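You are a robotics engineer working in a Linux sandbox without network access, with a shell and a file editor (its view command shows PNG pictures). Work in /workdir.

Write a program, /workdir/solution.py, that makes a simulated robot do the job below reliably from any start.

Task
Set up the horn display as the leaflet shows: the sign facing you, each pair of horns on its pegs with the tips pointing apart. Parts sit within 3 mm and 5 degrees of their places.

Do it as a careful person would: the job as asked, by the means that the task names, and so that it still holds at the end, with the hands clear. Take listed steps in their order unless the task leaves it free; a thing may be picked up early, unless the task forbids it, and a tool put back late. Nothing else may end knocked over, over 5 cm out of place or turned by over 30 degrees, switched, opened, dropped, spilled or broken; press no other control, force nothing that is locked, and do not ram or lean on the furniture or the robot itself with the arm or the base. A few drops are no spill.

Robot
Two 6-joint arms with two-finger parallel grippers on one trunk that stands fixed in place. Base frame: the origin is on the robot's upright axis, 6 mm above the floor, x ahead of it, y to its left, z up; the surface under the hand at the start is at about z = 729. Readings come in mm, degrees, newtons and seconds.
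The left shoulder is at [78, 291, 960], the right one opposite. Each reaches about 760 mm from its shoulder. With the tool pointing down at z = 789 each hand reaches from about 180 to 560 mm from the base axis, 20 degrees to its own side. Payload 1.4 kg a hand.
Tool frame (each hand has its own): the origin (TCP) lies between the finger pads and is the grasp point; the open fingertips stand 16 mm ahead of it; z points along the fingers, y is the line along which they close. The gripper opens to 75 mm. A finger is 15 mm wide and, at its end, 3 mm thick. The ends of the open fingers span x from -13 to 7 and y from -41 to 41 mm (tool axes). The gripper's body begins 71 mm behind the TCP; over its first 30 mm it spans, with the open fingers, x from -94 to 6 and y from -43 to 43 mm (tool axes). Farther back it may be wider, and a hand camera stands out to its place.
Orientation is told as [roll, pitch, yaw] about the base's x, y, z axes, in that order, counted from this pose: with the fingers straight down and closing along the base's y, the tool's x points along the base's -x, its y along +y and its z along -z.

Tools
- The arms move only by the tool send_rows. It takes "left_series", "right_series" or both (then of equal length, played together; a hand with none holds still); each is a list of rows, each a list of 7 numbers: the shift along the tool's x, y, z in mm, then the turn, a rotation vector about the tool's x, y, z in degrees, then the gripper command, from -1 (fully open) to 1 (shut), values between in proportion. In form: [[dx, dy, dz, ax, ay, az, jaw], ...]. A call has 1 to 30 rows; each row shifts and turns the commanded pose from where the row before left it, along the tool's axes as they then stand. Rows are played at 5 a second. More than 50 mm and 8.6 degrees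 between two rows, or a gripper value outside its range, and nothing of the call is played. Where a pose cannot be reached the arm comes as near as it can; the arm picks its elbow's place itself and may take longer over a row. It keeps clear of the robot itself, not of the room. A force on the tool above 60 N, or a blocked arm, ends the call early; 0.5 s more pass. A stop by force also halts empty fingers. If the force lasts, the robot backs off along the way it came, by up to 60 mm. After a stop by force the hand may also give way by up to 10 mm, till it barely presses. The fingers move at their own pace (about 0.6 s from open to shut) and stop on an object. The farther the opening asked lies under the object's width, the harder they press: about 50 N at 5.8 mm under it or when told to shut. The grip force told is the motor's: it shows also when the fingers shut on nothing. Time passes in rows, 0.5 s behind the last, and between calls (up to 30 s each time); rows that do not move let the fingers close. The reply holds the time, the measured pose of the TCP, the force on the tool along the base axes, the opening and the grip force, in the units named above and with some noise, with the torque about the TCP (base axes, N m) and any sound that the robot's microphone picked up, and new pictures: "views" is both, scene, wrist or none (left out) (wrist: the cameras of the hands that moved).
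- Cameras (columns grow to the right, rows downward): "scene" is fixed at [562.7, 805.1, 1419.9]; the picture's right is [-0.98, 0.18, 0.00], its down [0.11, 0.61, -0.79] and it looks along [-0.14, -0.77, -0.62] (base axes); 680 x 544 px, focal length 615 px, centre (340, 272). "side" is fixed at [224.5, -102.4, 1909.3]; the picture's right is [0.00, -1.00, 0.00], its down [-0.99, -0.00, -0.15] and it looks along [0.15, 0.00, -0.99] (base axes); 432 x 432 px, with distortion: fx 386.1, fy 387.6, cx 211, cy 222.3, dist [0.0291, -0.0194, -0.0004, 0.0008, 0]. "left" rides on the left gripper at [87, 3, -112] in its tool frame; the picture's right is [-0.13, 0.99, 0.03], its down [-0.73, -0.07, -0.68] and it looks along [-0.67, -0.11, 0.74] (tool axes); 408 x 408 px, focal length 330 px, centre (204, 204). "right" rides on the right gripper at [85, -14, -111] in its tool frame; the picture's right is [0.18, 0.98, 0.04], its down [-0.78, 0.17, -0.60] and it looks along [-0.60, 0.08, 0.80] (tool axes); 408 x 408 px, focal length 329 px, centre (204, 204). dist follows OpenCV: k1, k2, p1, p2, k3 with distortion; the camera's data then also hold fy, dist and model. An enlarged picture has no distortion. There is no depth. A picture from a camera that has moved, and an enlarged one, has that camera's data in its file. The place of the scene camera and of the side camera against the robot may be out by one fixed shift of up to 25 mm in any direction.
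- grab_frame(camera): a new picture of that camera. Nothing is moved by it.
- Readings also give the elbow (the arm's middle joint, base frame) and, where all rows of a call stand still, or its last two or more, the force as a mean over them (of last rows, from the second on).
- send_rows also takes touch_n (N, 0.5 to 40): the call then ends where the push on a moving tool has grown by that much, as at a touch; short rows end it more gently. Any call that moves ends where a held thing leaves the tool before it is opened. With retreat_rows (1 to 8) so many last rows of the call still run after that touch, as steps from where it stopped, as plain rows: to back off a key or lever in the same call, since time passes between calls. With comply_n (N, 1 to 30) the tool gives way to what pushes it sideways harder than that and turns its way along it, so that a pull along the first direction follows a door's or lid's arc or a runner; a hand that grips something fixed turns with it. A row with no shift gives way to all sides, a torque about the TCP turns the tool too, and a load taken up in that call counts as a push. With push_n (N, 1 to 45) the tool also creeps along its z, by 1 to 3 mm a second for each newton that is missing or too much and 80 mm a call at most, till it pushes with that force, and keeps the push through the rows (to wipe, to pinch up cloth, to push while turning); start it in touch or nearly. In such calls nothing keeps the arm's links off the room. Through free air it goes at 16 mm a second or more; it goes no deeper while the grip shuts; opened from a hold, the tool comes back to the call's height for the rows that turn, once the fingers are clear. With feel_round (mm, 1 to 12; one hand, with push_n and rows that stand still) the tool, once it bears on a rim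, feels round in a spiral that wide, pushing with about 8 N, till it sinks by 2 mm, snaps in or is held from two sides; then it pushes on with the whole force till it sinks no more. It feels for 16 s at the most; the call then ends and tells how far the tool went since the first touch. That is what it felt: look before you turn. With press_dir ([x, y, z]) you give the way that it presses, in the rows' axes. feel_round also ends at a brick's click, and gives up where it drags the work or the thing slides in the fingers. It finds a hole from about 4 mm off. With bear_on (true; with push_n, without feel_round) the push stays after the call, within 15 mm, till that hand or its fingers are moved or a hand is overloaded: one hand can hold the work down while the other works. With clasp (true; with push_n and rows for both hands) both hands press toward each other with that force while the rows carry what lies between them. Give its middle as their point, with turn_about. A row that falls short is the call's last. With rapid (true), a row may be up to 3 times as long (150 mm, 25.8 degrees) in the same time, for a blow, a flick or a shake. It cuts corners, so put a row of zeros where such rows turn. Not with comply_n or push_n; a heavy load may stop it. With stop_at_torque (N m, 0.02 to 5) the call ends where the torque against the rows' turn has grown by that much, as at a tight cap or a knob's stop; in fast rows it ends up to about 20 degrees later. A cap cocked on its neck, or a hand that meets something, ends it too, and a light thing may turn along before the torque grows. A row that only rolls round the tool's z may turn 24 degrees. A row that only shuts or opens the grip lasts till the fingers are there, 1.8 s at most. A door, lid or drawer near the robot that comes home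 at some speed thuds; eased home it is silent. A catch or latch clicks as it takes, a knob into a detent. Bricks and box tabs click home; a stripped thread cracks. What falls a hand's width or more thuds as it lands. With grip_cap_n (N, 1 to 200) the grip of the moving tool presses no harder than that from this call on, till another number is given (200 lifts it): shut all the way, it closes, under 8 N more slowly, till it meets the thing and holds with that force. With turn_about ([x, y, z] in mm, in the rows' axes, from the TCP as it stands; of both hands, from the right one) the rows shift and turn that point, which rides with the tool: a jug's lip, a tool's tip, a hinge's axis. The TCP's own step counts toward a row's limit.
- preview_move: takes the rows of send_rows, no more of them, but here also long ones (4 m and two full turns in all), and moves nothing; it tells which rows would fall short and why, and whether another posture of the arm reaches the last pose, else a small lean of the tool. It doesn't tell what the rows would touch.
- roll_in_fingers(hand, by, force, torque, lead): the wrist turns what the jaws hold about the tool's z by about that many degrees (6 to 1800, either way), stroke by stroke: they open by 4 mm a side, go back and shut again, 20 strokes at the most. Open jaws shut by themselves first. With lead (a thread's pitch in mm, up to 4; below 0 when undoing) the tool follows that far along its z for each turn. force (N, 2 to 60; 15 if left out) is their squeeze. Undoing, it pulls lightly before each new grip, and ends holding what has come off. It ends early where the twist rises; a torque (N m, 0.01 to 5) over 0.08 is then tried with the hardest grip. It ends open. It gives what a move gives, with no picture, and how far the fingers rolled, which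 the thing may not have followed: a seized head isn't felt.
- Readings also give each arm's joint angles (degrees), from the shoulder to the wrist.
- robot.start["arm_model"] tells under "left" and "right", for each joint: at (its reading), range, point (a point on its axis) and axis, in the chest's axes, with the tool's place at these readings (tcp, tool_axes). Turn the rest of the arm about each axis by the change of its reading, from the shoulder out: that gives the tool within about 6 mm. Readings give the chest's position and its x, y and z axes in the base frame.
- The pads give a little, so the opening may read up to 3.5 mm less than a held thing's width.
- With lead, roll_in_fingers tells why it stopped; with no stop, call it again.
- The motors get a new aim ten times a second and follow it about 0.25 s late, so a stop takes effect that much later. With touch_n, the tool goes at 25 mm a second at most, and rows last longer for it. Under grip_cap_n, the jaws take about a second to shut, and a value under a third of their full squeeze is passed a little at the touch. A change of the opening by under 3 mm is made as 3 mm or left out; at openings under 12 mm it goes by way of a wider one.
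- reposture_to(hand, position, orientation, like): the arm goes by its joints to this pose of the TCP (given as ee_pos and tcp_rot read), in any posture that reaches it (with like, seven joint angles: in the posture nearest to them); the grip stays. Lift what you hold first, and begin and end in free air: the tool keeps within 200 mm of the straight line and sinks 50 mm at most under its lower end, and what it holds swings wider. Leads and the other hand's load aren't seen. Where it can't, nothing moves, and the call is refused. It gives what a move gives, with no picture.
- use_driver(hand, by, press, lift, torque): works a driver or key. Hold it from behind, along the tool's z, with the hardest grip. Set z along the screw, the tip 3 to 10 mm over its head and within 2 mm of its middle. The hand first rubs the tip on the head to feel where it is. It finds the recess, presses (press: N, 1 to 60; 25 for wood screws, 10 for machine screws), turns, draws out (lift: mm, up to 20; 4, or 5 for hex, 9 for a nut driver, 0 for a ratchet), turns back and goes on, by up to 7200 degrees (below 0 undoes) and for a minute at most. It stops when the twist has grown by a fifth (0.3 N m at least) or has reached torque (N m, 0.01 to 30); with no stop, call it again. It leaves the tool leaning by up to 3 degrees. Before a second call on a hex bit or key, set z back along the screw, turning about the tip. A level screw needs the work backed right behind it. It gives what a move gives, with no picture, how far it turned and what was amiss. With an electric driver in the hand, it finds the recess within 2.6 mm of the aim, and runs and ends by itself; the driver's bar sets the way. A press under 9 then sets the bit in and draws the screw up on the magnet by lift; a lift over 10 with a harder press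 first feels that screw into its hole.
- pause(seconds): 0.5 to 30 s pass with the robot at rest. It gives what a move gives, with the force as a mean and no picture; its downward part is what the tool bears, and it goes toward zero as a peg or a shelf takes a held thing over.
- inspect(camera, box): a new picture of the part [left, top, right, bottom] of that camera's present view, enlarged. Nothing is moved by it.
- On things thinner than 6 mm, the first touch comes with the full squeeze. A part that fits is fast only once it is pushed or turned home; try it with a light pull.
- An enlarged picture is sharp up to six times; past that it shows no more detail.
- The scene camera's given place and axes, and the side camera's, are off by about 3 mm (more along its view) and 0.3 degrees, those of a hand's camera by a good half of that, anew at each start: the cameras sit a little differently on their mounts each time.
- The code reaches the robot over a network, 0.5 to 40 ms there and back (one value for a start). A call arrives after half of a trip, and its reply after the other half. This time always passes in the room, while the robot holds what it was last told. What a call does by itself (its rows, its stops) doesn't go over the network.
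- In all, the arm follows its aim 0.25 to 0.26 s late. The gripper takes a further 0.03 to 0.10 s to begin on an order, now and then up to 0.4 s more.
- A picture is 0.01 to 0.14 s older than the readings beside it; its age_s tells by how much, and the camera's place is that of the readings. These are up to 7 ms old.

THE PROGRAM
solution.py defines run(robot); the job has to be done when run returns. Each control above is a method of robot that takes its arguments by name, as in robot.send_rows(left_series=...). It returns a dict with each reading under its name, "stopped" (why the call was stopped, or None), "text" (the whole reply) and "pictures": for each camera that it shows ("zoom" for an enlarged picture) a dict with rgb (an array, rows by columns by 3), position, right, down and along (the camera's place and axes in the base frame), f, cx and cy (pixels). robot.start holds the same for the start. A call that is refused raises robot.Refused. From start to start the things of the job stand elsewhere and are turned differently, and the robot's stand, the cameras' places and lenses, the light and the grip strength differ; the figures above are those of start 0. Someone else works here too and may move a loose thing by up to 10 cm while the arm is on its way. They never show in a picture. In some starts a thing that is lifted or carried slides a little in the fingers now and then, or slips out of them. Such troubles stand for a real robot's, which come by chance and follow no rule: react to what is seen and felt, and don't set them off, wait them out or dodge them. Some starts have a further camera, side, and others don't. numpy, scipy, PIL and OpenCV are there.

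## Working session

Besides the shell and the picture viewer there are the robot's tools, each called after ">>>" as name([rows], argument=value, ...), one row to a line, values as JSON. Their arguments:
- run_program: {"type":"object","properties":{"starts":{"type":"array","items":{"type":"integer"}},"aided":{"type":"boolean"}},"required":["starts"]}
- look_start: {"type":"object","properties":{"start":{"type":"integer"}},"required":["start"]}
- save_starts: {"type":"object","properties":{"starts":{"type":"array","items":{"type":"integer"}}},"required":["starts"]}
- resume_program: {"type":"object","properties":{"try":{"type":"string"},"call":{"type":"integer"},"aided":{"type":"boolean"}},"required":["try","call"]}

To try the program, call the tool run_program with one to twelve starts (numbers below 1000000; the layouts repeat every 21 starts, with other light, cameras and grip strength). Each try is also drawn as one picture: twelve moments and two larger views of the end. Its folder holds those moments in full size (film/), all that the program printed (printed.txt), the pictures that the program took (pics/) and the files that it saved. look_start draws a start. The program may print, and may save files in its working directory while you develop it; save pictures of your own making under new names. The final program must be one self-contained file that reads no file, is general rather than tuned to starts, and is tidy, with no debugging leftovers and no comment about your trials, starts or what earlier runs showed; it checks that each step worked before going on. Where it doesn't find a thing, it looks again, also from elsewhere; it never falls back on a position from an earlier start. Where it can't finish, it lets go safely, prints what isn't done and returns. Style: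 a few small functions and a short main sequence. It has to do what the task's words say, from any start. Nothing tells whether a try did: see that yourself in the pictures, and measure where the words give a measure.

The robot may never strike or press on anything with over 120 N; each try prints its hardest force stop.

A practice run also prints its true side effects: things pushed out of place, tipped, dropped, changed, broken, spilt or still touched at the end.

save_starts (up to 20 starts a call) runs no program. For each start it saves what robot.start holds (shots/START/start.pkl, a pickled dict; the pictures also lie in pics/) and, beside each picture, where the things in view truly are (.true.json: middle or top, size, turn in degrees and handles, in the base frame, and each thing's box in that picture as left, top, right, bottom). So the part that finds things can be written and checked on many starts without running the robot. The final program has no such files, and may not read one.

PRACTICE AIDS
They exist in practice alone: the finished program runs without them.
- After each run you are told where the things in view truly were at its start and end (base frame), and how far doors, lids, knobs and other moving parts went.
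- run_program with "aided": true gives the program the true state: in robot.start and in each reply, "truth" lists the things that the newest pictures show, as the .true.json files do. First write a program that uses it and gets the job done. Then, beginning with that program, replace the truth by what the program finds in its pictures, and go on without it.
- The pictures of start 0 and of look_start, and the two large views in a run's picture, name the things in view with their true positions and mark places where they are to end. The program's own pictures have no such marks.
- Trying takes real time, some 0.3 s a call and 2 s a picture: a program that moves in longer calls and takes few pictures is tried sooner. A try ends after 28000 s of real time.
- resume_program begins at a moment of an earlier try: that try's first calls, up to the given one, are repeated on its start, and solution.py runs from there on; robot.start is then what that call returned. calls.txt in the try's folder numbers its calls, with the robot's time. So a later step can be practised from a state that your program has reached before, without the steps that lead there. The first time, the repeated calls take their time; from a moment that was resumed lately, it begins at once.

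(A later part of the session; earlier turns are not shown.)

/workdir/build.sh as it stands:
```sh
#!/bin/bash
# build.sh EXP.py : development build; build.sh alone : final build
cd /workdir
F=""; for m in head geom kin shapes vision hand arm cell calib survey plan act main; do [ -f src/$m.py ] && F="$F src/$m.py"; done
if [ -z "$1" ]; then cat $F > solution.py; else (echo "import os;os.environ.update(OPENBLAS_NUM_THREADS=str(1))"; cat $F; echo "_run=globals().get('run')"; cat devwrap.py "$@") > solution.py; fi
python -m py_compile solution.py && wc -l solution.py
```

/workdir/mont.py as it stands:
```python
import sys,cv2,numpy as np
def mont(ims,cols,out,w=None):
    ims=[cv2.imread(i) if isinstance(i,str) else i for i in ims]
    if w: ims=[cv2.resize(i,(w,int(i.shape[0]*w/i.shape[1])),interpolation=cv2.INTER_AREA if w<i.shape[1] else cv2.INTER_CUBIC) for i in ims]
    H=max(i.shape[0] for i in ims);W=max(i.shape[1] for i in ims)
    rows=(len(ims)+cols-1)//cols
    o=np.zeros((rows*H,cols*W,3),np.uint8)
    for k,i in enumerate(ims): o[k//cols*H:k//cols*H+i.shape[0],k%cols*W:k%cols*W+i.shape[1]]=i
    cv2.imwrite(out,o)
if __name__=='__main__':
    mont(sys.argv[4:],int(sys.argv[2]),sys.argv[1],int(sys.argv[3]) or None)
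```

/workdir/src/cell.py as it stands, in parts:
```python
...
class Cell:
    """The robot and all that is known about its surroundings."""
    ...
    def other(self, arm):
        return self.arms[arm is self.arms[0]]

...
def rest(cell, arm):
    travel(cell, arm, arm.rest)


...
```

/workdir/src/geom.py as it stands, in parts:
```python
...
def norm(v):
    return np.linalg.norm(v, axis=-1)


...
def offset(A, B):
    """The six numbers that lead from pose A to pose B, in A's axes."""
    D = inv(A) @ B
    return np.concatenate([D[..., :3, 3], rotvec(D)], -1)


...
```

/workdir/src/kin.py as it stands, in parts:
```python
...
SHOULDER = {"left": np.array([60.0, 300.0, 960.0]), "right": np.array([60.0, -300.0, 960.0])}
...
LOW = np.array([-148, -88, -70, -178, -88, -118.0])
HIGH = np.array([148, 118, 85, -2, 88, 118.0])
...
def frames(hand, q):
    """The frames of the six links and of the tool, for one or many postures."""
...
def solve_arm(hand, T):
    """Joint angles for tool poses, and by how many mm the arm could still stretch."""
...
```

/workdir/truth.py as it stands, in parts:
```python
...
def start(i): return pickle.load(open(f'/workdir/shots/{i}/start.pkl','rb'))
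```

```bash
cd /workdir; cat src/plan.py src/main.py
```

```text
# ---------------------------------------------------------------- choosing grips
# A grip: the tool's pose on the part, how the part is tilted when it is put down, the width held, a cost.
GRIP = np.dtype([("pose", float, (4, 4)), ("tilt", float, (4, 4)), ("width", float), ("cost", float)])
SPARE = {"side": 26, "sign": 24, "shelf": 16, "horn": 11}
HOVER = {"side": (0, 0, 32), "sign": (0, 0, 42), "shelf": (-10, 0, 30), "horn": (0, 0, 26)}
MOUTH = {"side": -14.4, "sign": SIGN_CUT, "shelf": -SHELF_THICK, "horn": 0.0}
STAND_OFF = 50.0
Move = collections.namedtuple("Move", "cost how arm grip target next_grip", defaults=[None] * 5)
NO_MOVE = Move(np.inf)


def cheapest(moves):
    return min(moves, key=lambda move: move.cost, default=NO_MOVE)


def dearer(move, extra):
    return move._replace(cost=move.cost + extra)


def grip_list(poses, widths, costs):
    return np.rec.fromarrays([poses, np.broadcast_to(np.eye(4), np.shape(poses)), widths, costs], GRIP)


def grips_at(spots, turns, pitches, depth):
    """Grips on spots (x, y, z, width, cost) so far ahead of the tool's origin, pitched about the jaws' line."""
    spots, R = np.array(spots, float), (turns[:, None] @ rot(np.outer(pitches, Y)) @ DOWN).reshape(-1, 3, 3)
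    T = pose(spots[:, None, :3], R) @ pose(-depth * Z)
    return grip_list(T.reshape(-1, 4, 4), *np.repeat(spots[:, 3:], len(R), 0).T)


@functools.lru_cache(maxsize=None)
def all_grips(cell, arm, kind):
    """The grips that fit a kind of part, cheaper where they hold it better."""
    k, fan = np.array([cell.scale] * 4 + [1]), range(-114, 115, 6)
    along_x, along_y, along_z = rot([90 * Z, -90 * Z]), rot([0 * Z, 180 * Z]), rot([90 * X, -90 * X])
    if kind == "side":
        faces = [(x, 0, z, SIDE_THICK, (x / 45) ** 2) for x, z in (
            (-40, 18), (-15, 20), (0, 40), (0, 62), (20, 40), (20, 62), (45, 30), (45, 60), (52, 85), (52, 108))]
        sets = [grips_at(faces * k, along_y, fan, 4),
                grips_at([(NOTCH_X, 0, z, 27, 2.5) for z in (96, 112)] * k, along_x, fan, 12)]
    elif kind == "sign":
        faces = [(0, y, z, SIGN_THICK, (y / 70) ** 2 + 0.3 * (z > 60)) for y in range(-132, 133, 12) for z in (30, 46, 56, 63)]
        sets = [grips_at(faces * k, along_x, fan, 4)]
    elif kind == "shelf":
        edges = [(0, y, z, SHELF_WIDTH, (y / 50) ** 2) for y in range(-90, 91, 15) for z in (-4, -2)]
        faces = [(-17, y, -SHELF_THICK / 2, SHELF_THICK, (y / 70) ** 2 + 0.5) for y in range(-80, 81, 20)]
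        front = grips_at(faces * k, along_z, range(-140, -39, 10), 4)
        sets = [grips_at(edges * k, along_x, range(-60, 61, 5), 9), front,
                grip_list(turn(180 * Z) @ front.pose, front.width, front.cost)]
    else:
        heights = np.array([13, 18, 25, 33])
        centres, radii = horn_line(heights / HORN_HEIGHT)
        spots = np.column_stack([centres, 2 * radii, (heights / 20) ** 2])
        sets = [grips_at(spots * k, rot(np.outer(range(0, 360, 12), Z)), range(-120, 121, 6), 9)]
    grips = np.concatenate(sets).view(np.recarray)
    upper = arm.hand_balls[:, 2] < -15
    part = [Frame(np.eye(4), cell.shape(kind))]
    return grips[clearance(carried(grips.pose, arm.opened(grips.width)[:, upper]), part) > 1]


def leaning(kind, grips, sense):
    """Each grip with the board straight, and leaning so little that it slides home when let go."""
    angles, pivot = np.tile([0, 2, 4, 6, 8, 10], len(grips)), MOUTH[kind] * Z
    grips = np.repeat(grips, 6)
    if len(grips):
        grips.tilt = pose(pivot, rot(np.outer(sense * angles, Y))) @ pose(-pivot)
        grips.cost += angles / 4 + (angles / 7) ** 4
    return grips


def standable(arm, grips):
    """The grips with which a horn can be stood up, at worst tipped so little that it rights itself."""
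    if not len(grips):
        return grips
    tips, grips = np.arange(0, 22, 3), grips.copy()
    axes = unit(np.cross(grips.pose[:, :3, 2], -Z))
    tipped = pose(np.multiply.outer(HORN_GIRTH[0] * np.sin(np.radians(tips)), Z)[:, None],
                  rot(np.multiply.outer(tips, axes).reshape(-1, 3)).reshape(len(tips), -1, 3, 3))
    balls = arm.opened(grips.width)
    gaps = np.array([(apply(T @ grips.pose, balls[..., :3])[..., 2] - balls[..., 3]).min(-1) for T in tipped])
    choice = ((tips[:, None] / 10) ** 2 + 6 * np.exp(-gaps / 2)).argmin(0), np.arange(len(grips))
    grips.tilt, grips.cost = tipped[choice], grips.cost + (tips[choice[0]] / 10) ** 2
    return grips[gaps[choice] > 1]


def rate(cell, arm, thing, poses, grips, stations=5):
    """The cost of having the thing in each grip at each pose: high where joints or fingers have little room.

    The arm has to reach so many stations: hovering, halfway down, there, and twice backed off.
    """
    T, lift = poses[:, None] @ (grips.tilt @ grips.pose), HOVER[thing.kind][2] * Z
    ways = [(lift, 0), (lift / 2, 0), (0 * Z, 0), (0 * Z, 0.4 * STAND_OFF), (0 * Z, STAND_OFF)]
    room = arm.reach(pose(lift) @ T)[1]
    costs, at = np.where(room > 1, grips.cost + 12 / np.maximum(room, 1), np.inf), np.nonzero(room > 1)
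    if stations > 1 and len(at[0]):
        postures, rooms = arm.reach(np.array([pose(up) @ T[at] @ pose(-back * Z) for up, back in ways]))
        room = rooms[:stations].min(0)
        obstacles = cell.obstacles(thing) + cell.other(arm).parts(cell.other(arm).rest)
        gaps = np.where(room > 1, 12.0, -9)
        for station in (2, 0, 1, 3, 4):
            live = gaps > -1
            if live.any():
                balls = arm.balls(postures[station, live], grips.width[at[1][live]] + SPARE[thing.kind] * (station > 1))
                gaps[live] = np.minimum(gaps[live], clearance(balls, obstacles, 12))
        cramped = 12 / np.maximum(room, 1) + 6 * np.exp(-np.maximum(gaps, -1) / 2) + (rooms.min(0) < 1)
        costs[at] = np.where(gaps > -1, grips.cost[at[1]] + cramped, np.inf)
    return costs


def usable(cell, arm, thing, T, grips, stations=5):
    """The grips that work on the thing at a pose, with the cost of that added."""
    grips = grips.copy()
    if len(grips):
        grips.cost = rate(cell, arm, thing, T[None], grips, stations)[0]
    return grips[np.isfinite(grips.cost)]


def mounting(cell, arm, thing, T, grips):
    """The grips with which the thing can be put in its place."""
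    if thing.kind in ("sign", "shelf"):
        return usable(cell, arm, thing, T, leaning(thing.kind, grips, -np.sign(T[0, 0])), 3)
    return usable(cell, arm, thing, T, grips)


def some(cell, grips, count=50):
    """A varied choice among the cheaper grips."""
    return grips[np.argsort(grips.cost - 0.8 * cell.random.gumbel(size=len(grips)))[:count]]


def crowding(gaps):
    return np.where(gaps > 12, 600 / (gaps ** 2 + 1), np.inf)


def plan_hand_over(cell, thing, giver, first, taker, second):
    """The cheapest way to pass the thing from hand to hand in the air."""
    first, second, random, best = some(cell, first), some(cell, second), cell.random, NO_MOVE
    if not (len(first) and len(second)):
        return best
    spare, backs = SPARE[thing.kind], pose(np.outer((0, -STAND_OFF), Z))[:, None]
    hands = carried(second.pose @ backs, taker.opened(second.width + spare))
    pairs = np.array([crowding(clearance(hands, giver.hand_parts(grip.pose, grip.width + spare), 60).min(0)) for grip in first])
    R = rot(random.normal(0, 35, (900, 3))) @ rot(np.outer(random.uniform(0, 360, 900), Z))
    poses = pose(random.uniform((280, -150, 950), (560, 150, 1150), (900, 3)), R) @ pose(-thing.shape.middle)
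    poses = poses[clearance(carried(poses, thing.shape.balls), cell.obstacles(thing)) > 25]
    sides = (giver, first), (taker, second)
    hopes = [(giving[:, None] + pairs + taking).min() for giving, taking in zip(
        *(rate(cell, arm, thing, poses, grips, 1) for arm, grips in sides))]
    poses = poses[np.argsort(hopes)[:20]]
    for T, giving, taking in zip(poses, *(rate(cell, arm, thing, poses, grips) for arm, grips in sides)):
        balls = taker.balls(taker.reach(T @ second.pose @ backs)[0], second.width + spare)
        hopes = giving + (pairs + taking).min(1)
        for i in np.argsort(hopes)[:5]:
            if hopes[i] < best.cost:
                parts = giver.parts(giver.reach(T @ first.pose[i])[0], first.width[i] + spare)
                costs = giving[i] + taking + crowding(clearance(balls, parts, 60).min(0))
                best = cheapest([best, Move(costs.min(), "hand over", giver, first[i], T, second[costs.argmin()])])
    return best


def plan_board_regrip(cell, thing, entries, exits):
    """Pass the board to the other hand: for good, or else to get it back in a better grip."""
    exits = [(arm, grip_list(grips.pose, grips.width, grips.cost)) for arm, grips in exits]
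    best = cheapest(plan_hand_over(cell, thing, *entry, *exit) for entry in entries for exit in exits if entry[0] is not exit[0])
    for (arm, first), (last, second), _ in itertools.product(entries, exits, range(4)):
        if arm is last and len(first) and len(second) and best.cost > 8 + second.cost.min():
            helper = cell.other(arm)
            back = plan_hand_over(cell, thing, helper, all_grips(cell, helper, thing.kind), arm, second)
            if back.arm:
                between_grip = grip_list([back.grip.pose], [back.grip.width], [back.cost])
                best = cheapest([best, plan_hand_over(cell, thing, arm, first, helper, between_grip)])
    return best


def plan_set_down(cell, thing, giver, first, taker, second, stances):
    """The cheapest way to set the thing down in one of the stances and take it anew."""
    spots = cell.bare_spots[clearance(np.insert(cell.bare_spots + 15 * Z, 3, 0, 1)[:, None], cell.others(thing), 50) > 42]
    if not (len(spots) and len(first) and len(second)):
        return NO_MOVE
    first, second = some(cell, first), some(cell, second)
    sides = (giver, first), (taker, grip_list(second.pose, second.width, second.cost))
    poses = pose(cell.random.choice(spots, 500)) @ cell.random.choice(spun(stances, range(0, 360, 10)), 500)
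    poses = poses[np.argsort(sum(rate(cell, arm, thing, poses, grips, 1).min(1) for arm, grips in sides))[:24]]
    return cheapest(Move(giving.min() + taking.min(), "set down", giver, first[giving.argmin()], T)
                    for T, giving, taking in zip(poses, *(rate(cell, arm, thing, poses, grips) for arm, grips in sides)))


def plan_horn_regrip(cell, horn, entries, exits):
    """Stand the horn where it can be taken to its peg; else anywhere; else lay it where it can be stood up."""
    best, entries = NO_MOVE, [(arm, grips) for arm, grips in entries if len(grips)]
    upright = [(arm, standable(arm, some(cell, all_grips(cell, arm, "horn"), 600))) for arm in cell.arms]
    anyhow = [option for option, (_, grips) in zip(upright, exits) if len(grips)]
    for extra, options in ((0, exits), (7, anyhow)):
        for (giver, first), option in itertools.product(entries, options):
            if best.cost > extra + first.cost.min() + 3:
                move = plan_set_down(cell, horn, giver, standable(giver, first), *option, np.eye(4))
                best = cheapest([best, dearer(move, extra)])
    for (giver, first), (taker, second) in itertools.product(entries, upright):
        if best.cost > 14 + first.cost.min():
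            move = plan_set_down(cell, horn, giver, first, taker, second[second.pose[:, 2, 2] > -0.75], lying(horn.shape)[[2, 6]])
            best = cheapest([best, dearer(move, 9)])
    return best


def plan(cell, thing, goal):
    """The next move that brings a thing, loose or in a hand, toward its goal."""
    holders = [arm for arm in cell.arms if arm.held is thing]
    if holders:
        entries = [(arm, grip_list([inv(thing.T)], [arm.opening], [0])) for arm in holders]
    else:
        entries = [(arm, usable(cell, arm, thing, thing.T, all_grips(cell, arm, thing.kind))) for arm in cell.arms]
    best = cheapest(Move(grips.cost.min(), "mount", arm, grips[grips.cost.argmin()], T)
                    for arm, first in entries for T in goal for grips in [mounting(cell, arm, thing, T, first)] if len(grips))
    if best.cost < 5 + 3 * len(holders):
        return best
    exits = [(arm, np.concatenate([mounting(cell, arm, thing, T, all_grips(cell, arm, thing.kind)) for T in goal]).view(np.recarray))
             for arm in cell.arms]
    regrip = plan_horn_regrip if thing.kind == "horn" else plan_board_regrip
    return cheapest([best, dearer(regrip(cell, thing, entries, exits), 1)])

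# ---------------------------------------------------------------- the job
Place = collections.namedtuple("Place", "name kind colour poses")


def places(cell, colours):
    """Where the parts belong, in the leaflet's order."""
    def at(x, y, z, *headings):
        return cell.base.T @ pose(np.array([x, y, z]) * cell.scale, rot(np.outer(headings, Z)))

    levels = (0, STEP_Z[0] + SHELF_THICK, STEP_Z[1] + SHELF_THICK)
    found = [Place(f"{name} side", "side", "", at(SLOT_X, y, 0, 0)) for name, y in (("left", SLOT_Y), ("right", -SLOT_Y))]
    found += [Place(f"{name} shelf", "shelf", "", at(ROW_X[row], 0, levels[row], 0, 180)) for name, row in (("lower", 1), ("upper", 2))]
    found += [Place("sign", "sign", "", at(SLOT_X + NOTCH_X, 0, NOTCH_Z - SIGN_CUT, 0))]
    for row, peg in itertools.product((2, 1, 0), (0, 3, 1, 2)):
        colour = colours[2 * row + peg // 2]
        found.append(Place(f"{('left', 'right')[peg % 2]} {colour} horn", "horn", colour,
                           at(ROW_X[row], PEG_Y[peg], levels[row], (90, -90)[peg % 2])))
    return found


def find_again(cell, kind):
    """Forget the loose parts of a kind, and search the whole bench for them."""
    cell.things = [thing for thing in cell.things if thing.kind != kind or thing in cell.mounted]
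    sightings = sweep(cell)
    find_parts(cell, sightings, kind)
    if kind == "horn":
        colour_horns(cell, [s.view for s in sightings])


def recover(cell, thing):
    """After a failed step: free the hands, and if neither holds the thing, find out where it is."""
    for arm in cell.arms:
        with contextlib.suppress(Trouble):
            arm.set_jaw(arm.jaw)
            if arm.held and arm.opening < 3:
                let_go(arm, 0)
            if arm.held:
                arm.slide(pose(HOVER[thing.kind][2] / 2 * Z) @ arm.tool.T, 4)
            elif abs(arm.posture - arm.rest).max() > 3:
                arm.set_jaw(max(arm.jaw, arm.opening + SPARE[thing.kind] * (arm.jaw == 0)))
                back_off(arm)
    if not thing.parent:
        cell.things.remove(thing)
        mark, found = examine(cell, thing.kind, cell.grounded(thing.middle), 110)
        log('again', mark, found and found.middle - thing.middle)
        if mark > 0.43:
            thing.T = found.T
            cell.things.append(thing)


def choose(cell, place):
    """The part for a place, and the next move with it."""
    for look in range(2):
        things = [arm.held for arm in cell.arms if arm.held] or [
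            thing for thing in cell.things if (thing.kind, thing.colour) == (place.kind, place.colour) and thing not in cell.mounted]
        if things:
            return min(((thing, plan(cell, thing, place.poses)) for thing in things), key=lambda pair: pair[1].cost)
        if not look:
            find_again(cell, place.kind)
    return None, NO_MOVE


def fill(cell, place):
    """Bring a fitting part to its place; tells whether that worked."""
    for _ in range(9):
        thing, move = choose(cell, place)
        if not thing:
            return False
        try:
            if move.cost < np.inf:
                carry_out(cell, thing, move)
        except Trouble as trouble:
            log('TROUBLE', trouble)
            print(f"At the {place.name}: {trouble}.")
            recover(cell, thing)
        if thing in cell.mounted:
            return True
    return False
```

```bash
cd /workdir; cat src/act.py; cat dev.py; cat lg.sh; ls runs
```

```text
# ---------------------------------------------------------------- handling the parts
# Heights over its seat at which a part may first touch, and below which it is caught in its joints.
TOUCH = {"side": 14.4, "shelf": 9.2, "sign": 32.2, "horn": 11.3}
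CAUGHT = {"side": 10.5, "shelf": 6.7, "sign": 20.0, "horn": 7.5}
JOINTS = {"side": (33 * X, box((-8, 8), (-8, 8), (-4, 34))), "horn": (0 * X, box((-16, 16), (-16, 16), (-4, 64))),
          "shelf": (SLOT_Y * Y, box((-26, 26), (-18, 18), (-6, 42))), "sign": (SLOT_Y * Y, box((-26, 26), (-18, 18), (-20, 28)))}
SLIP = np.array([1.5, 0.7, 1.5, 1, 3, 1])
SQUEEZE = {"side": 35, "shelf": 35, "sign": 50, "horn": 20}


def settle(arm, T, within=0.7):
    """Nudge the tool till it stands within so many mm of a pose."""
    for _ in range(7):
        miss = arm.tool.T[:3, 3] - T[:3, 3]
        if norm(miss * [1, 1, 0.5]) < within and norm(offset(arm.tool.T, T)[3:]) < within * 0.7:
            return
        arm.slide(between(arm.tool.T, T, 0.65), 1.5)


def track(cell, views, thing, frame, sigma):
    """Fit the frame that carries a thing, more freely if need be; tells whether the newest view shows the thing."""
    start, trials = frame.T, []
    for freedom in (1, 3):
        frame.T = start
        fit(views[-1 if freedom > 1 else 0:], [thing], {frame: sigma * freedom}, cell.things, 24 * freedom)
        trials.append((agreement(views[-1:], thing, cell.things) - 0.02 * freedom, frame.T))
        if trials[-1][0] > 0.55:
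            break
    mark, frame.T = max(trials, key=lambda trial: trial[0])
    log('track', thing.kind, [round(float(t[0]), 2) for t in trials], offset(start, frame.T)); show(views[-1:], [thing], cell)
    return mark > 0.3


def close_up(cell, arm, thing):
    return cell.view(arm, thing.middle + 1.3 * (thing.corners - thing.middle))


def take(cell, arm, thing, grip):
    """Close the hand on a thing that stands, lies or is held by the other hand."""
    arm.bias, views = np.eye(4), []
    sigma = np.r_[3, 3, 2, 0.5, 0.5, 1] if thing.kind != "horn" else np.r_[3, 3, 2, 0.5, 0.5, 4] if upright(thing) else loose(3, 5)
    arm.set_jaw(grip.width + SPARE[thing.kind])
    travel(cell, arm, arm.reach(thing.world @ grip.pose @ pose(-STAND_OFF * Z))[0])
    for back in (24, 0, 0):
        views.append(close_up(cell, arm, thing))
        if not track(cell, views, thing, thing, sigma):
            raise Trouble(f"the {thing.kind} is not where it was")
        if not len(usable(cell, arm, thing, thing.world, grip_list([grip.pose], [grip.width - 4], [0]), 2)):
            log('CRAMPED')
        if len(views) < 3:
            arm.slide(thing.world @ grip.pose @ pose(-back * Z), 6)
    settle(arm, thing.world @ grip.pose, 1.0)
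    log('pregrip', offset(thing.world @ grip.pose, arm.tool.T))
    arm.set_jaw(0, grip_cap_n=SQUEEZE[thing.kind])
    arm.set_jaw(0)
    log('grip', arm.opening, grip.width, offset(thing.world @ grip.pose, arm.tool.T), ft(arm))
    if abs(arm.opening - grip.width + 1) > 3.5:
        raise Trouble(f"the fingers missed the {thing.kind}")
    thing.attach(arm.tool)
    thing.T = pose(-(thing.T @ grip.pose)[1, 3] * Y) @ thing.T
    arm.held = thing


def check_hold(cell, arm):
    """Measure how the thing sits in the hand."""
    thing, view = arm.held, close_up(cell, arm, arm.held)
    seat = Frame(np.eye(4), parent=arm.tool)
    thing.attach(seat)
    seen = track(cell, [view], thing, seat, SLIP)
    thing.attach(arm.tool)
    log('hold', ft(arm))
    if not seen:
        raise Trouble(f"the {thing.kind} does not sit in the hand as it should")


def pick(cell, arm, thing, grip):
    rest(cell, cell.other(arm))
    take(cell, arm, thing, grip)
    arm.slide(pose(HOVER[thing.kind][2] * Z) @ arm.tool.T, 4)
    check_hold(cell, arm)


def gauge(cell, arm, thing, target):
    """Measure how a thing near its place, held or not, stands against the parts already mounted."""
    spread, around = (points * cell.scale for points in JOINTS[thing.kind])
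    joints = [np.vstack([apply(T, around + side * spread + MOUTH[thing.kind] * Z) for T in (thing.world, target)]) for side in (-1, 1)]
    joints = joints if norm(spread) > 50 else [np.vstack(joints)]
    boards, views, free = [t for t in cell.mounted if t is not thing and t.kind != "horn"], [], {}
    for source in (arm, cell.other(arm), *cell.cameras):
        own = [cell.view(source, joint) for joint in joints if cell.blank_view(source).sees(joint, []).mean() > 0.3]
        pivot = Frame(target)
        if source is arm:
            own = own if len(own) == len(joints) else own + [cell.view(arm)]
            arm.tool.attach(pivot)
        for view in own:
            view.camera.attach(arm.tool if source is arm else pivot)
        if own:
            free[pivot] = loose(3.5, 0.7) if source is arm else loose(2, 0.3)
        views += own
    seat = Frame(np.eye(4), parent=arm.tool) if arm.held else Frame(thing.T)
    free[seat] = SLIP if arm.held else loose(1.5, 2)
    thing.attach(seat)
    s0 = seat.T
    fit(views, [thing] + boards, free, cell.things)
    supports = [board for board in boards if clearance(carried(target, thing.shape.balls), [board]) < 1]
    marks = fit(views, [thing] + supports, {frame: sigma / 4 for frame, sigma in free.items()}, cell.things, 1)
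    log('gauge', marks.round(2).tolist(), 'seat', offset(s0, seat.T), 'piv', *[offset(target, p.T)[:3] for p in list(free)[:-1]]); show(views, [thing] + boards, cell)
    thing.attach(arm.tool if arm.held else None)
    arm.bias = inv(arm.modelled) @ arm.tool.world
    arm.sense(arm.sensed)
    log('  off', offset(target, thing.world))
    return marks[0, 0]


def back_off(arm):
    """Draw the open hand back as far as the arm's joints allow."""
    poses = arm.tool.T @ pose(np.outer(np.linspace(0, -STAND_OFF, 11), Z))
    arm.slide(poses[np.append(arm.reach(poses[1:])[1] > 1, False).argmin()], 8)


def let_go(arm, spare):
    thing, arm.held = arm.held, None
    if thing.parent is arm.tool:
        thing.attach(None)
    arm.set_jaw(arm.opening + spare)


def lower(arm, by):
    """Lower the tool by so many mm, or only till what it holds comes to rest; tells whether it went all the way."""
    start = arm.tool.T[2, 3]
    steps = int(by / 9) + 1
    for done in range(1, steps + 1):
        arm.slide(pose(-by / steps * Z) @ arm.tool.T, 2)
        lag = arm.tool.T[2, 3] - start + by * done / steps
        log('  lower', by * done / steps, lag, ft(arm))
        if lag > 2.5:
            arm.slide(pose((lag - 1) * Z) @ arm.tool.T, 3)
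            return False
    return True


def height_over(cell, thing, target):
    """How high the thing's higher joint stands over its seat."""
    joints = (np.outer((-1, 1), JOINTS[thing.kind][0]) + MOUTH[thing.kind] * Z) * cell.scale
    return (apply(thing.world, joints) - apply(target, joints))[:, 2].max()


def insert(cell, arm, target):
    """Lower the held thing into its joints, measuring anew each time it misses them."""
    thing = arm.held
    touch, caught = TOUCH[thing.kind] * cell.scale, CAUGHT[thing.kind] * cell.scale
    for attempt in range(8):
        aside = np.r_[cell.random.normal(0, 0.7, 2), 0] * (attempt > 1)
        poised = pose((touch + 3) * Z + aside) @ target @ inv(thing.T)
        arm.slide(poised, 3)
        settle(arm, poised, 0.7)
        log('  poised', offset(target, thing.world), ft(arm))
        lower(arm, height_over(cell, thing, target) - caught + 3)
        gauge(cell, arm, thing, target)
        if height_over(cell, thing, target) < caught:
            lower(arm, height_over(cell, thing, target) + 3)
            log('  home', attempt, offset(target, thing.world), ft(arm))
            return
    raise Trouble(f"the {thing.kind} did not go into its joints")


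def sits(thing, place):
    miss = offset(place, thing.world)
    return norm(miss[:3]) < 2.2 and norm(miss[3:]) < 3.5


def mount(cell, arm, place, tilt):
    """Put the held thing in its place, let go, and see that it sits there."""
    thing, target = arm.held, place @ tilt
    rest(cell, cell.other(arm))
    hover = pose(cell.base.T[:3, :3] @ HOVER[thing.kind]) @ target
    travel(cell, arm, arm.reach(hover @ inv(thing.T))[0])
    gauge(cell, arm, thing, target)
    arm.slide(pose((TOUCH[thing.kind] + 7) * Z) @ target @ inv(thing.T), 3)
    gauge(cell, arm, thing, target)
    insert(cell, arm, target)
    let_go(arm, SPARE[thing.kind])
    back_off(arm)
    thing.T = place
    if gauge(cell, arm, thing, place) < 0.4 or not sits(thing, place):
        raise Trouble(f"the {thing.kind} does not sit right")
    thing.T = place
    cell.mounted.append(thing)


def hand_over(cell, giver, target, grip):
    thing, taker = giver.held, cell.other(giver)
    rest(cell, taker)
    travel(cell, giver, giver.reach(target @ inv(thing.T))[0])
    check_hold(cell, giver)
    take(cell, taker, thing, grip)
    let_go(giver, SPARE[thing.kind])
    back_off(giver)
    check_hold(cell, taker)


def set_down(cell, arm, spot, tilt):
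    """Set the held thing on the bench, and see how it has come to rest."""
    thing, target = arm.held, spot @ tilt
    travel(cell, arm, arm.reach(pose(HOVER[thing.kind][2] * Z) @ target @ inv(thing.T))[0])
    check_hold(cell, arm)
    arm.slide(pose(8 * Z) @ target @ inv(thing.T), 4)
    lower(arm, 17)
    let_go(arm, 2 * SPARE[thing.kind])
    back_off(arm)
    thing.T = spot
    if not track(cell, [close_up(cell, arm, thing)], thing, thing, np.r_[3, 3, 2, 0.5, 0.5, 6] if upright(thing) else loose(4, 8)):
        raise Trouble(f"the {thing.kind} did not stay as it was set down")


def carry_out(cell, thing, move):
    log('==', move.how, move.cost, move.arm.hand, thing.kind, thing.colour, move.grip.pose[:3, 3], 10 * move.grip.pose[:3, 2], rotvec(move.grip.tilt))
    if not move.arm.held:
        pick(cell, move.arm, thing, move.grip)
    if move.how == "hand over":
        hand_over(cell, move.arm, move.target, move.next_grip)
    else:
        (mount if move.how == "mount" else set_down)(cell, move.arm, move.target, move.grip.tilt)
import os
os.environ['OPENBLAS_NUM_THREADS']='1'
import pickle,json,glob,time,sys
for _f in 'head geom kin shapes vision hand arm cell calib survey plan act main'.split():
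    if os.path.exists(f'/workdir/src/{_f}.py'): exec(compile(open(f'/workdir/src/{_f}.py').read(),f'/workdir/src/{_f}.py','exec'))
exec(open('/workdir/explib.py').read())
from mont import mont
from truth import truth,start
cv2.setNumThreads(1)
def load(n): return pickle.load(open(glob.glob(f'/workdir/runs/{n}/log.pkl')[0],'rb'))
def bgr(p): return np.ascontiguousarray(p['rgb'][...,::-1])
def draw(v,things,scene=(),k=1,g=1):
    im=cv2.resize((255*(v.rgb[...,::-1]/255)**g).astype('u1'),None,fx=k,fy=k,interpolation=cv2.INTER_CUBIC)
    for t in things:
        W=t.world;P=apply(W,t.shape.outline(apply(inv(W),v.eye))[:,:3]);P=P[v.sees(P,scene if t in scene else [t,*scene],t)]
        for u in (v.project(P)+.5)*k-.5: cv2.circle(im,tuple(np.round(u*16).astype(int)),16,(255,255,0),-1,cv2.LINE_AA,4)
    return im
class End(BaseException): pass
def calls(run):
    f=open(f'/workdir/runs/{run}/rec.pkl','rb');yield pickle.load(f)
    while True:
        try: yield pickle.load(f)
        except Exception: return
class Replay:
    replay=True
    class Refused(Exception): pass
    def __init__(s,run,upto=1e9): s.it=calls(run);s.start=s.last=next(s.it);s.n=0;s.upto=upto;s.truth=s.start.get('truth')
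    def __getattr__(s,name):
        if name[0]=='_': raise AttributeError(name)
        def call(**k):
            c=next(s.it,None)
            if c is None or s.n>=s.upto: raise End()
            if c[0]!=name: print('DIVERGED',s.n,name,c[0]);raise End()
            r=c[2]
            if isinstance(r,str): raise s.Refused(r)
            s.n+=1
            for p in r['pictures'].values(): p['rgb']=cv2.imdecode(p['rgb'],1)
            if 'time_s' in r: s.last=r
            if r.get('truth'): s.truth=r['truth']
            return r
        return call
def replay(run,upto=1e9,patch='',quiet=False):
    """runs that try's own solution.py on its record; returns its globals"""
    G={};exec(compile(open(f'/workdir/runs/{run}/solution.py').read(),f'/workdir/runs/{run}/solution.py','exec'),G);G['_lf']=open(os.devnull,'w') if quiet else sys.stdout;G['draw']=draw;G['End']=End;G['dump_state']=lambda *a,**k:0;exec(patch,G)
    try: G['run'](Replay(run,upto))
    except End: pass
    except G['Trouble'] as e: print('Trouble',e)
    return G
class Fake:
    """kinematic stand-in for the robot"""
    class Refused(Exception): pass
    def __init__(s,i): s.start=start(i);s.r=dict(s.start);s.T={h:rd(s.r,h) for h in SHOULDER};s.rows=0
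    def send_rows(s,**k):
        for h in SHOULDER:
            for row in k.get(h+'_series',[]):
                assert norm(np.array(row[:3]))<=50 and norm(np.array(row[3:6]))<=8.6,row
                s.T[h]=s.T[h]@step(np.array(row[:6]));s.r[h+'_grip_width']=(1-row[6])*37.5;s.rows+=1
            q=solve_arm(h,s.T[h])[0];g=1 if h=='left' else -1
            s.r[h+'_ee_pos']=s.T[h][:3,3];s.r[h+'_tcp_rot']=Rotation.from_matrix(s.T[h][:3,:3]@DOWN).as_euler('xyz',degrees=True);s.r[h+'_joint angles']=[-g*q[0],q[1],0,q[2]+90,q[3]+90,g*q[4]+90,g*q[5]]
        s.rows+=3;return s.r
    def inspect(s,camera,box): return {'pictures':{'zoom':s.start['pictures'][camera]}}
def true_base(T):
    sg=[t for t in T if 'sign' in t['name']][0];s=sg['size'][0]/288;R=rot(Z*(sg['yaw']-90));return pose(sg['centre']-Z*36*s+R@[120*s,0,19.5*s],R),s
def true_things(T):
    s=[t for t in T if 'sign' in t['name']][0]['size'][0]/288;out=[]
    for t in T:
        k=[k for k in ('side','shelf','sign','horn') if k in t['name']][0];R=rot(Z*(t['yaw']+90))
        f=Frame(pose(t['centre']-R@{'side':Z*65,'shelf':Z*0.9,'sign':Z*36,'horn':np.array([3.9,0,32.6])}[k]*s,R),kit_shape(k,s),kind=k);f.tilt=t['tilt'];f.colour=t['name'].split()[0];out.append(f)
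    return out
def compare(things,T):
    tr=true_things(T);A=np.array([t.middle for t in tr]);B=np.array([t.middle for t in things]);M=np.eye(4)
    for lim in (40,10,5):
        D=norm(apply(M,A)[:,None]-B);j=D.argmin(1);ok=D.min(1)<lim;a,b=A[ok],B[j[ok]];R=Rotation.align_vectors(b-b.mean(0),a-a.mean(0))[0].as_matrix();M=pose(b.mean(0)-R@a.mean(0),R)
    D=norm(apply(M,A)[:,None]-B);return D.min(1),[things[j] for j in D.argmin(1)],tr,M
# lg.sh RUN FROM TO [exclude-regex]
awk -v a=$2 -v b=$3 '{n=substr($1,2)+0} n>=a&&n<=b' runs/$1/log.txt | grep -v -E "${4:-NOTHING}" | sed -E 's/\.0\b//g; s/\. /  /g; s/\.\]/]/g; s/, /,/g; s/\[ +/[/g; s/ +/ /g; s/\b0\././g' | cut -c1-150
003_start1
004_start1
005_start4
006_start10
006_start3
006_start4
007_start0
007_start18
008_start0
008_start16
009_start0
009_start12
009_start13
009_start14
009_start16
009_start18
009_start6
009_start7
010_start0
010_start1
010_start2
010_start3
011_start2
012_start2
013_start2
014_start2
015_start2
016_start14
016_start2
016_start5
016_start7
```

```bash
cd /workdir; grep -n -E "TROUBLE|#####|STOP" runs/016_start7/log.txt | cut -c1-140 | head -40; grep -n -E "TROUBLE|#####|STOP" runs/016_start14/log.txt | cut -c1-140 | head -30; cat dm.py
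```

```text
1:[112] ##### 0 left side 194.0
39:[182] ##### 1 right side 250.6
85:[255] ##### 2 lower shelf 319.2
107:[295] ##### 3 upper shelf 352.6
128:[335] ##### 4 sign 382.8
179:[439] TROUBLE the sign did not go into its joints
225:[538] ##### 5 left black horn 531.5
247:[573] ##### 6 right gold horn 568.2
254:[585] TROUBLE the fingers missed the horn
262:[609] TROUBLE the fingers missed the horn
270:[632] TROUBLE the fingers missed the horn
278:[656] TROUBLE the fingers missed the horn
286:[679] TROUBLE the fingers missed the horn
309:[727] ##### 7 right black horn 761.8
327:[757] TROUBLE the horn is not where it was
351:[804] ##### 8 left gold horn 852.4
353:[807] STOP None p_rot: [-0.3, -8.8, 44.3]
363:[807] TROUBLE the left arm was stopped (out of reach)
364:[810] STOP None p_rot: [-0.3, -8.8, 44.3]
374:[813] STOP None p_rot: [-0.3, -8.8, 44.3]
1:[136] ##### 0 left side 257.4
34:[194] ##### 1 right side 316.3
76:[267] ##### 2 lower shelf 381.4
98:[307] ##### 3 upper shelf 413.9
119:[355] ##### 4 sign 449.4
184:[508] TROUBLE the sign did not go into its joints
221:[601] TROUBLE the sign does not sit right
223:[735] STOP None joint angles: [10.9, -53.6, 0.0, 135.3, 75.6, 86.8, 13.8]
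# dm.py DIR n n n.. : pack debug pictures into tmp/m.png
import cv2,numpy as np,sys,os
d=sys.argv[1];d='tmp/dbg' if d=='-' else f'runs/{d}/dbg'
if os.path.exists('tmp/m.png'): os.remove('tmp/m.png')
tiles=[]
for n in sys.argv[2:]:
    im=cv2.imread(d+'/%04d.jpg'%int(n))
    for y in range(0,im.shape[0],408):
        for x in range(0,im.shape[1],408):
            t=im[y:y+408,x:x+408].copy()
            if t.mean()>3: cv2.putText(t,n,(3,16),0,.55,(0,0,255),2);tiles.append(t)
k=3 if len(tiles)<10 and len(tiles) not in(4,7,8) else 4;k=min(k,len(tiles));tiles+=[tiles[0]*0]*(-len(tiles)%k)
im=np.vstack([np.hstack(tiles[i:i+k]) for i in range(0,len(tiles),k)])
if k==4: im=cv2.resize(im,None,fx=.8,fy=.8,interpolation=cv2.INTER_AREA)
cv2.imwrite('tmp/m.png',im)
```

```bash
cd /workdir; bash lg.sh 016_start7 573 700 'lower|poised' | head -50; bash lg.sh 016_start7 727 770 | head -30; ls runs/016_start7/dbg | tr '\n' ' ' | tail -c 400
```

```text
[573] ##### 6 right gold horn 568.2
[573] == mount 3.02 right horn gold [-.2 -6.9 30.3] [2.5 7.7 -5.9] [0 0 0]
[577] track horn [.59] [-1.8 -2.5 -.1 -0 -.1 .6]
[579] track horn [.55] [-.3 -.2 -.1 -.1 .1 -.2]
[581] track horn [.46,.42] [.1 .5 -.2 -.1 .1 1.5]
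[583] pregrip [-.1 -.5 .3 .6 -.2 0 ]
[585] grip 27.5 24.76 [-1.1 -.1 .6 .1 -.2 -0 ] F[-.8,-.2,-1.3] g27.5/16 lag[-.5 .8 1 ]
[585] TROUBLE the fingers missed the horn
[596] again .7 [3 2.8 .1]
[596] == mount 3.35 right horn gold [5.1 -7.2 38.3] [-.8 8 -5.9] [0 0 0]
[600] track horn [.58] [.5 -2.3 -.2 .1 -0 -.1]
[602] track horn [.58] [-.1 -.1 .2 0 -.1 -.8]
[604] track horn [.53,.48] [-.2 1.4 -.2 -.1 -0 2.1]
[607] pregrip [.9 -0 .4 .1 -0 .1]
[609] grip 0 21.12 [.8 .2 .9 -.1 -0 .1] F[-.6,.4,.2] g0/17 lag[-1.8 -.5 -.5]
[609] TROUBLE the fingers missed the horn
[620] again .61 [-.8 23.2 -1.4]
[620] == mount 3.33 right horn gold [5.1 -7.2 38.3] [-.8 8 -5.9] [0 0 0]
[624] track horn [.58] [.8 -3.3 1.4 .1 0 -.1]
[626] track horn [.57] [-.3 -1.3 .5 -0 .2 -.7]
[628] track horn [.48,.44] [-.1 1.4 -.3 -.1 -0 .9]
[630] pregrip [.2 -.7 -.1 .3 -0 .2]
[632] grip 24 21.12 [-1.5 -.1 .5 -.1 -.4 -.2] F[-.9,.6,1.5] g24/16 lag[-1 .3 1.7]
[632] TROUBLE the fingers missed the horn
[643] again .6 [6.7 5 .2]
[643] == mount 3.33 right horn gold [3.6 -7.2 38.3] [.8 8 -5.9] [0 0 0]
[647] track horn [.58] [1.7 -4.6 -.3 0 .1 .2]
[649] track horn [.6] [-.2 -2.2 1 0 0 -1.4]
[651] track horn [.5,.45] [-.1 2.5 -.7 -.3 -0 .8]
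[654] pregrip [.7 -.3 .9 .1 -.2 -0 ]
[656] grip 24.2 21.12 [-.9 .1 .2 0 -0 .2] F[.8,0,.9] g24.2/16 lag[-1.5 -.7 .9]
[656] TROUBLE the fingers missed the horn
[667] again .61 [7.7 5.3 -.2]
[667] == mount 3.35 right horn gold [5.1 -7.2 38.3] [-.8 8 -5.9] [0 0 0]
[671] track horn [.6] [.2 -4 -.3 .1 -0 -.1]
[673] track horn [.59] [-.3 -.5 .4 -.1 0 -1.4]
[675] track horn [.55,.51] [-.3 .5 .1 -.1 0 -1.7]
[677] pregrip [.8 0 .4 -.3 0 -0 ]
[679] grip 24.2 21.12 [.4 -0 -.6 -.2 -.1 .1] F[-1.7,.6,-.9] g24.2/16 lag[-2.6 -2 .5]
[679] TROUBLE the fingers missed the horn
[690] again .6 [5.5 5.8 .5]
[690] == mount 3.01 right horn gold [1.3 -7.2 30.3] [.8 8 -5.9] [0 0 0]
[694] track horn [.6] [-.7 -4.7 -.7 0 0 .3]
[696] track horn [.61] [-.5 -.6 .3 -.1 .1 -.6]
[698] track horn [.56] [-.1 1 -.3 -.2 -0 1.1]
[699] pregrip [.8 -.7 .6 .2 .1 .2]
[727] ##### 7 right black horn 761.8
[727] == set down 4.89 right horn black [-5.2 1.3 24.7] [6.5 -1.4 -7.4] [0 0 0]
[731] track horn [.57] [-3.8 .6 2.1 -.1 -.2 1.4]
[733] track horn [.51,.47] [-.7 .3 .5 -.2 0 .3]
[735] track horn [.47,.43] [.6 -.2 -.3 -.1 -0 -.3]
[736] pregrip [.5 -.7 .7 -.2 -.2 -.1]
[738] grip 28.5 27.42 [1.2 -.6 .4 -.1 .1 .2] F[.1,-.5,.2] g28.5/16 lag[-2.2 -1.7 -.1]
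[740] track horn [.47,.43] [-2 0 -1 -.1 .7 .6]
[740] hold F[-1,.3,.1] g28.5/16 lag[-1.8 -1.5 .7]
[742] track horn [.63] [-.8 .1 1.1 -0 -1.7 0 ]
[742] hold F[.2,0,-1] g28.5/16 lag[-3.9 .9 1.1]
[744] lower 8.5 1.69 F[-.2,.4,4.3] g28.5/16 lag[-3.2 -.5 3.2]
[745] lower 17 8.23 F[-1.8,1.4,13.1] g28.5/16 lag[1.2 -5.6 9.9]
[749] track horn [.62] [6.1 1.6 2.6 -.2 -0 .6]
[749] == mount 1.7 right horn black [1.6 -8.5 20.8] [-1 9.5 -3.1] [0 0 0]
[753] track horn [.49,.5] [4.5 -1.6 -.7 1.6 1.7 .3]
[755] track horn [.46,.47] [-.4 6 2.7 .6 -1.1 3.5]
[757] track horn [.26,.26] [0 -5.1 -2.6 -.1 .1 -3.4]
[757] TROUBLE the horn is not where it was
[768] again .74 [-1.5 -.7 .1]
[768] == mount 1.72 right horn black [1.6 -8.5 20.8] [-1 9.5 -3.1] [0 0 0]
jpg 0555.jpg 0558.jpg 0566.jpg 0572.jpg 0577.jpg 0579.jpg 0581.jpg 0600.jpg 0602.jpg 0604.jpg 0624.jpg 0626.jpg 0628.jpg 0647.jpg 0649.jpg 0651.jpg 0671.jpg 0673.jpg 0675.jpg 0694.jpg 0696.jpg 0698.jpg 0703.jpg 0708.jpg 0712.jpg 0719.jpg 0726.jpg 0731.jpg 0733.jpg 0735.jpg 0740.jpg 0742.jpg 0749.jpg 0753.jpg 0755.jpg 0757.jpg 0772.jpg 0774.jpg 0776.jpg 0781.jpg 0785.jpg 0788.jpg 0795.jpg 0803.jpg 
```

```bash
cd /workdir; python dm.py 016_start7 600 602 604 753 755 757
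```

```text
(no output)
```

View /workdir/tmp/m.png

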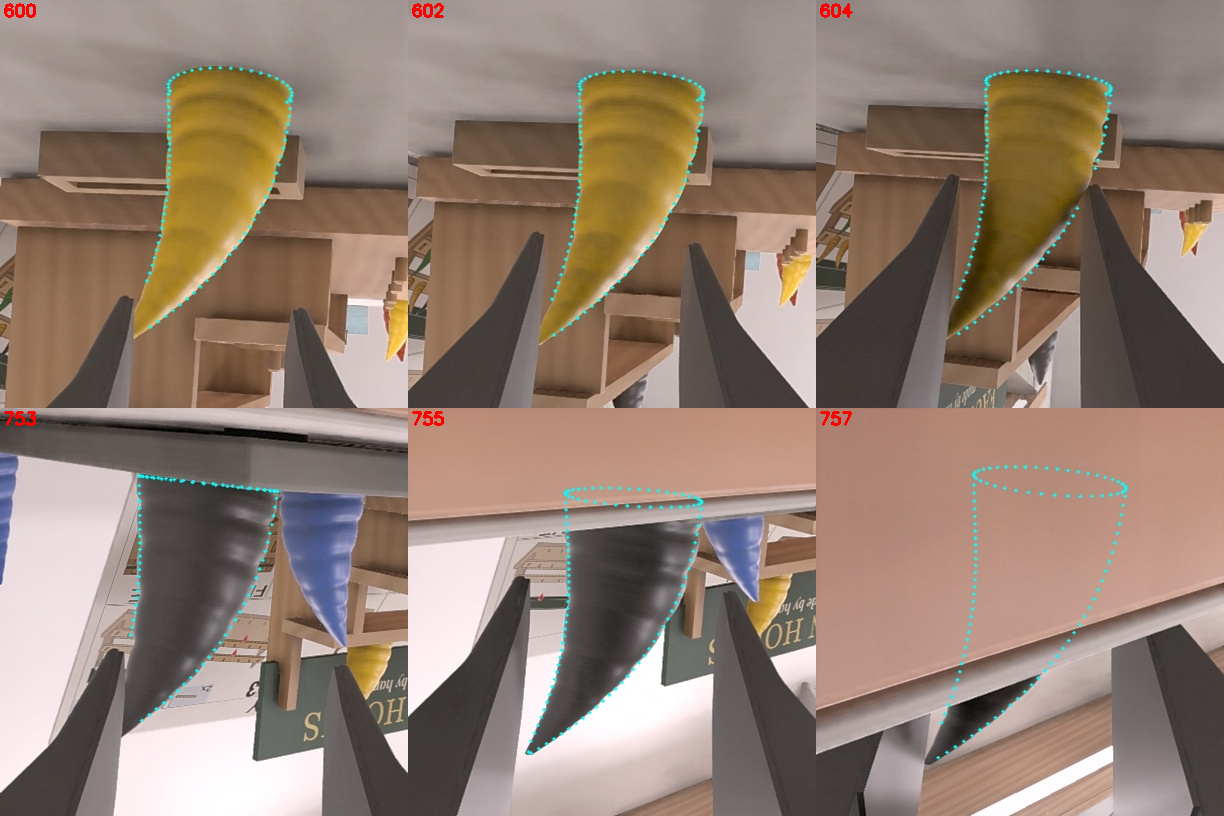

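```bash
cd /workdir
bash lg.sh 016_start7 335 538 'gauge|lower' | cut -c1-110 | head -50
```

```text
[335] ##### 4 sign 382.8
[335] == mount 4.82 left sign [0 13.2 49.8] [-0 -3.1 -9.5] [0 -6 0]
[339] track sign [.67] [-.9 -0 .2 0 -.5 .2]
[341] track sign [.5,.49] [.4 -.2 .5 0 -.3 .1]
[343] track sign [.41,.39] [.3 -.1 .7 -0 -.3 -0 ]
[343] pregrip [-.3 -.2 -.2 -.2 0 .5]
[345] grip 5 5.75 [-.5 .1 0 -.3 -0 .5] F[.3,.5,.2] g5/53 lag[2.1 1.9 .9]
[347] track sign [.44,.42] [.1 -0 -.2 -.5 .3 .4]
[347] hold F[.7,.6,-.9] g5/53 lag[2.6 1.6 -1.6]
[353] off [7.5 3.2 41.7 .8 -.6 0 ]
[358] off [3.8 .3 38.6 -0 .3 .1]
[360] poised [2.9 .3 34.2 -.1 .3 .1] F[1.6,0,-.6] g5/53 lag[.8 3.1 -2.9]
[367] off [2.6 .7 24.9 .4 -.3 .3]
[369] poised [3.5 -.2 35.1 -.4 .1 .2] F[-2,0,-.5] g5/53 lag[1.2 2.8 -.5]
[375] off [2.8 -.4 33.7 -0 0 -.2]
[383] poised [2.3 .2 34.1 .1 .3 -0 ] F[2.9,.1,-.5] g5/54 lag[.7 2.2 -1 ]
[390] off [1.4 1.1 23.4 .2 .2 -0 ]
[394] poised [3.6 -.4 34.8 .1 0 -.1] F[1,-.3,0] g5/53 lag[1.9 2.9 -1.2]
[402] off [2.4 .6 23 .4 -.3 .1]
[404] poised [3.8 -1 34.1 0 .1 -0 ] F[-3,-.4,-1] g5/53 lag[1.1 2.6 -1 ]
[410] off [3.8 -1.7 32.4 .1 -.2 -.1]
[414] poised [3.7 .6 34.8 0 .2 .1] F[.9,-1.2,-.7] g5/53 lag[1 3.2 -1.6]
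[421] off [1.8 1.1 23.6 .2 .1 -.2]
[425] poised [1.6 -1.2 34.5 -.1 -.1 -.1] F[-2.2,-.8,.2] g5/53 lag[.5 3.8 -3.2]
[432] off [2.2 .2 23.9 .1 -.4 .1]
[433] poised [3.7 -.2 34 .2 -0 .2] F[-1.7,.3,-.8] g5/53 lag[1.3 3.5 -1.7]
[439] off [3.9 -1.4 32.3 .1 -.3 .2]
[439] TROUBLE the sign did not go into its joints
[442] == mount 3.51 left sign [0 13 51.2] [0 -3.4 -9.4] [0 -6 0]
[448] off [3.8 .6 38.9 .8 .3 .1]
[453] off [4.7 .2 38.8 .5 -.1 -.3]
[454] poised [3.3 0 34.2 0 -.1 -.1] F[2.3,.5,-.8] g5/53 lag[.9 2.6 -3.3]
[461] off [2.2 .8 23.6 .2 -.3 .1]
[466] poised [3.1 .2 34.1 -.1 .2 .2] F[.4,-.8,-.8] g5/53 lag[.9 1.7 -3 ]
[473] off [2 -.7 18.9 -1.6 .1 .3]
[476] poised [4.9 .2 35.7 .2 0 -.2] F[-1.9,.6,-1.2] g5/53 lag[2 2.2 -1.8]
[483] off [5.3 -1.5 29 -1.5 -.1 .1]
[488] poised [3.9 .3 35.4 .2 .1 -0 ] F[-2.2,.5,-1.8] g5/53 lag[1.5 .4 -1.2]
[495] off [3.8 -3.2 31.2 -.5 -.1 -.1]
[498] poised [3.7 1.1 35.1 .4 .3 -0 ] F[-1.5,.4,-2.4] g5/53 lag[1.9 -.4 -.9]
[505] off [2.6 -2.6 29.7 1.9 -.2 -.3]
[513] poised [1.8 .2 33.3 -.1 .4 .1] F[-1.1,-.2,-.9] g5/53 lag[.7 1.6 -4.3]
[520] off [.9 1.2 24.4 .2 .1 .1]
[523] poised [4.5 -1.4 35.6 -.1 0 -.1] F[-3,.3,-1.4] g5/53 lag[1.6 1.5 -3 ]
[529] off [2 -0 16 -0 0 -0]
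[531] home 6 [2.3 -.8 14.2 -.2 -.2 .1] F[-4.2,-.2,-.2] g5/54 lag[1.3 1.9 -1.4]
[537] off [0 -.2 -0 0 -.1 -0 ]
[538] ##### 5 left black horn 531.5
[538] == mount 1.71 left horn black [-2.6 5.8 24 ] [3.7 -6.4 -6.7] [0 0 0]
```

```bash
cd /workdir; cat > exp10.py <<'E'
def main(robot):
    cell=Cell(robot);rnd=np.random.default_rng(int(abs(robot.start['left_ee_pos'][0]*1000)));out=[]
    for a in cell.arms: rest(cell,a)
    for i in range(N):
        a=cell.arms[i%2]
        while True:
            q=rnd.uniform(LOW+2,HIGH-2);q[0]=rnd.uniform(-100,100);T=frames(a.hand,q)[-1]
            if T[2,3]>700 and T[0,3]>0 and T[2,3]<1300 and abs(q[1:4].sum())<110 and abs(solve_arm(a.hand,T)[0]-q).max()<0.1 and (norm(T[:3,3]-SHOULDER[a.hand])<420 or rnd.random()<.3): break
        P=frames(a.hand,np.linspace(a.posture,q,31))[-1];P[0]=a.aim
        rows=[[*map(float,r),-1] for r in offset(P[:-1],P[1:])]
        try: r=robot.robot.preview_move(**{a.hand+'_series':rows})
        except robot.Refused as e: r=dict(text='REF '+str(e))
        out.append((a.hand,a.posture,q,cell.other(a).posture,r['text']))
        if i%50==0 or i==N-1: _pk.dump(out,open('prev.pkl','wb'))
    print(list(r))
N=40
E
bash build.sh exp10.py
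```

```text
1969 solution.py
```

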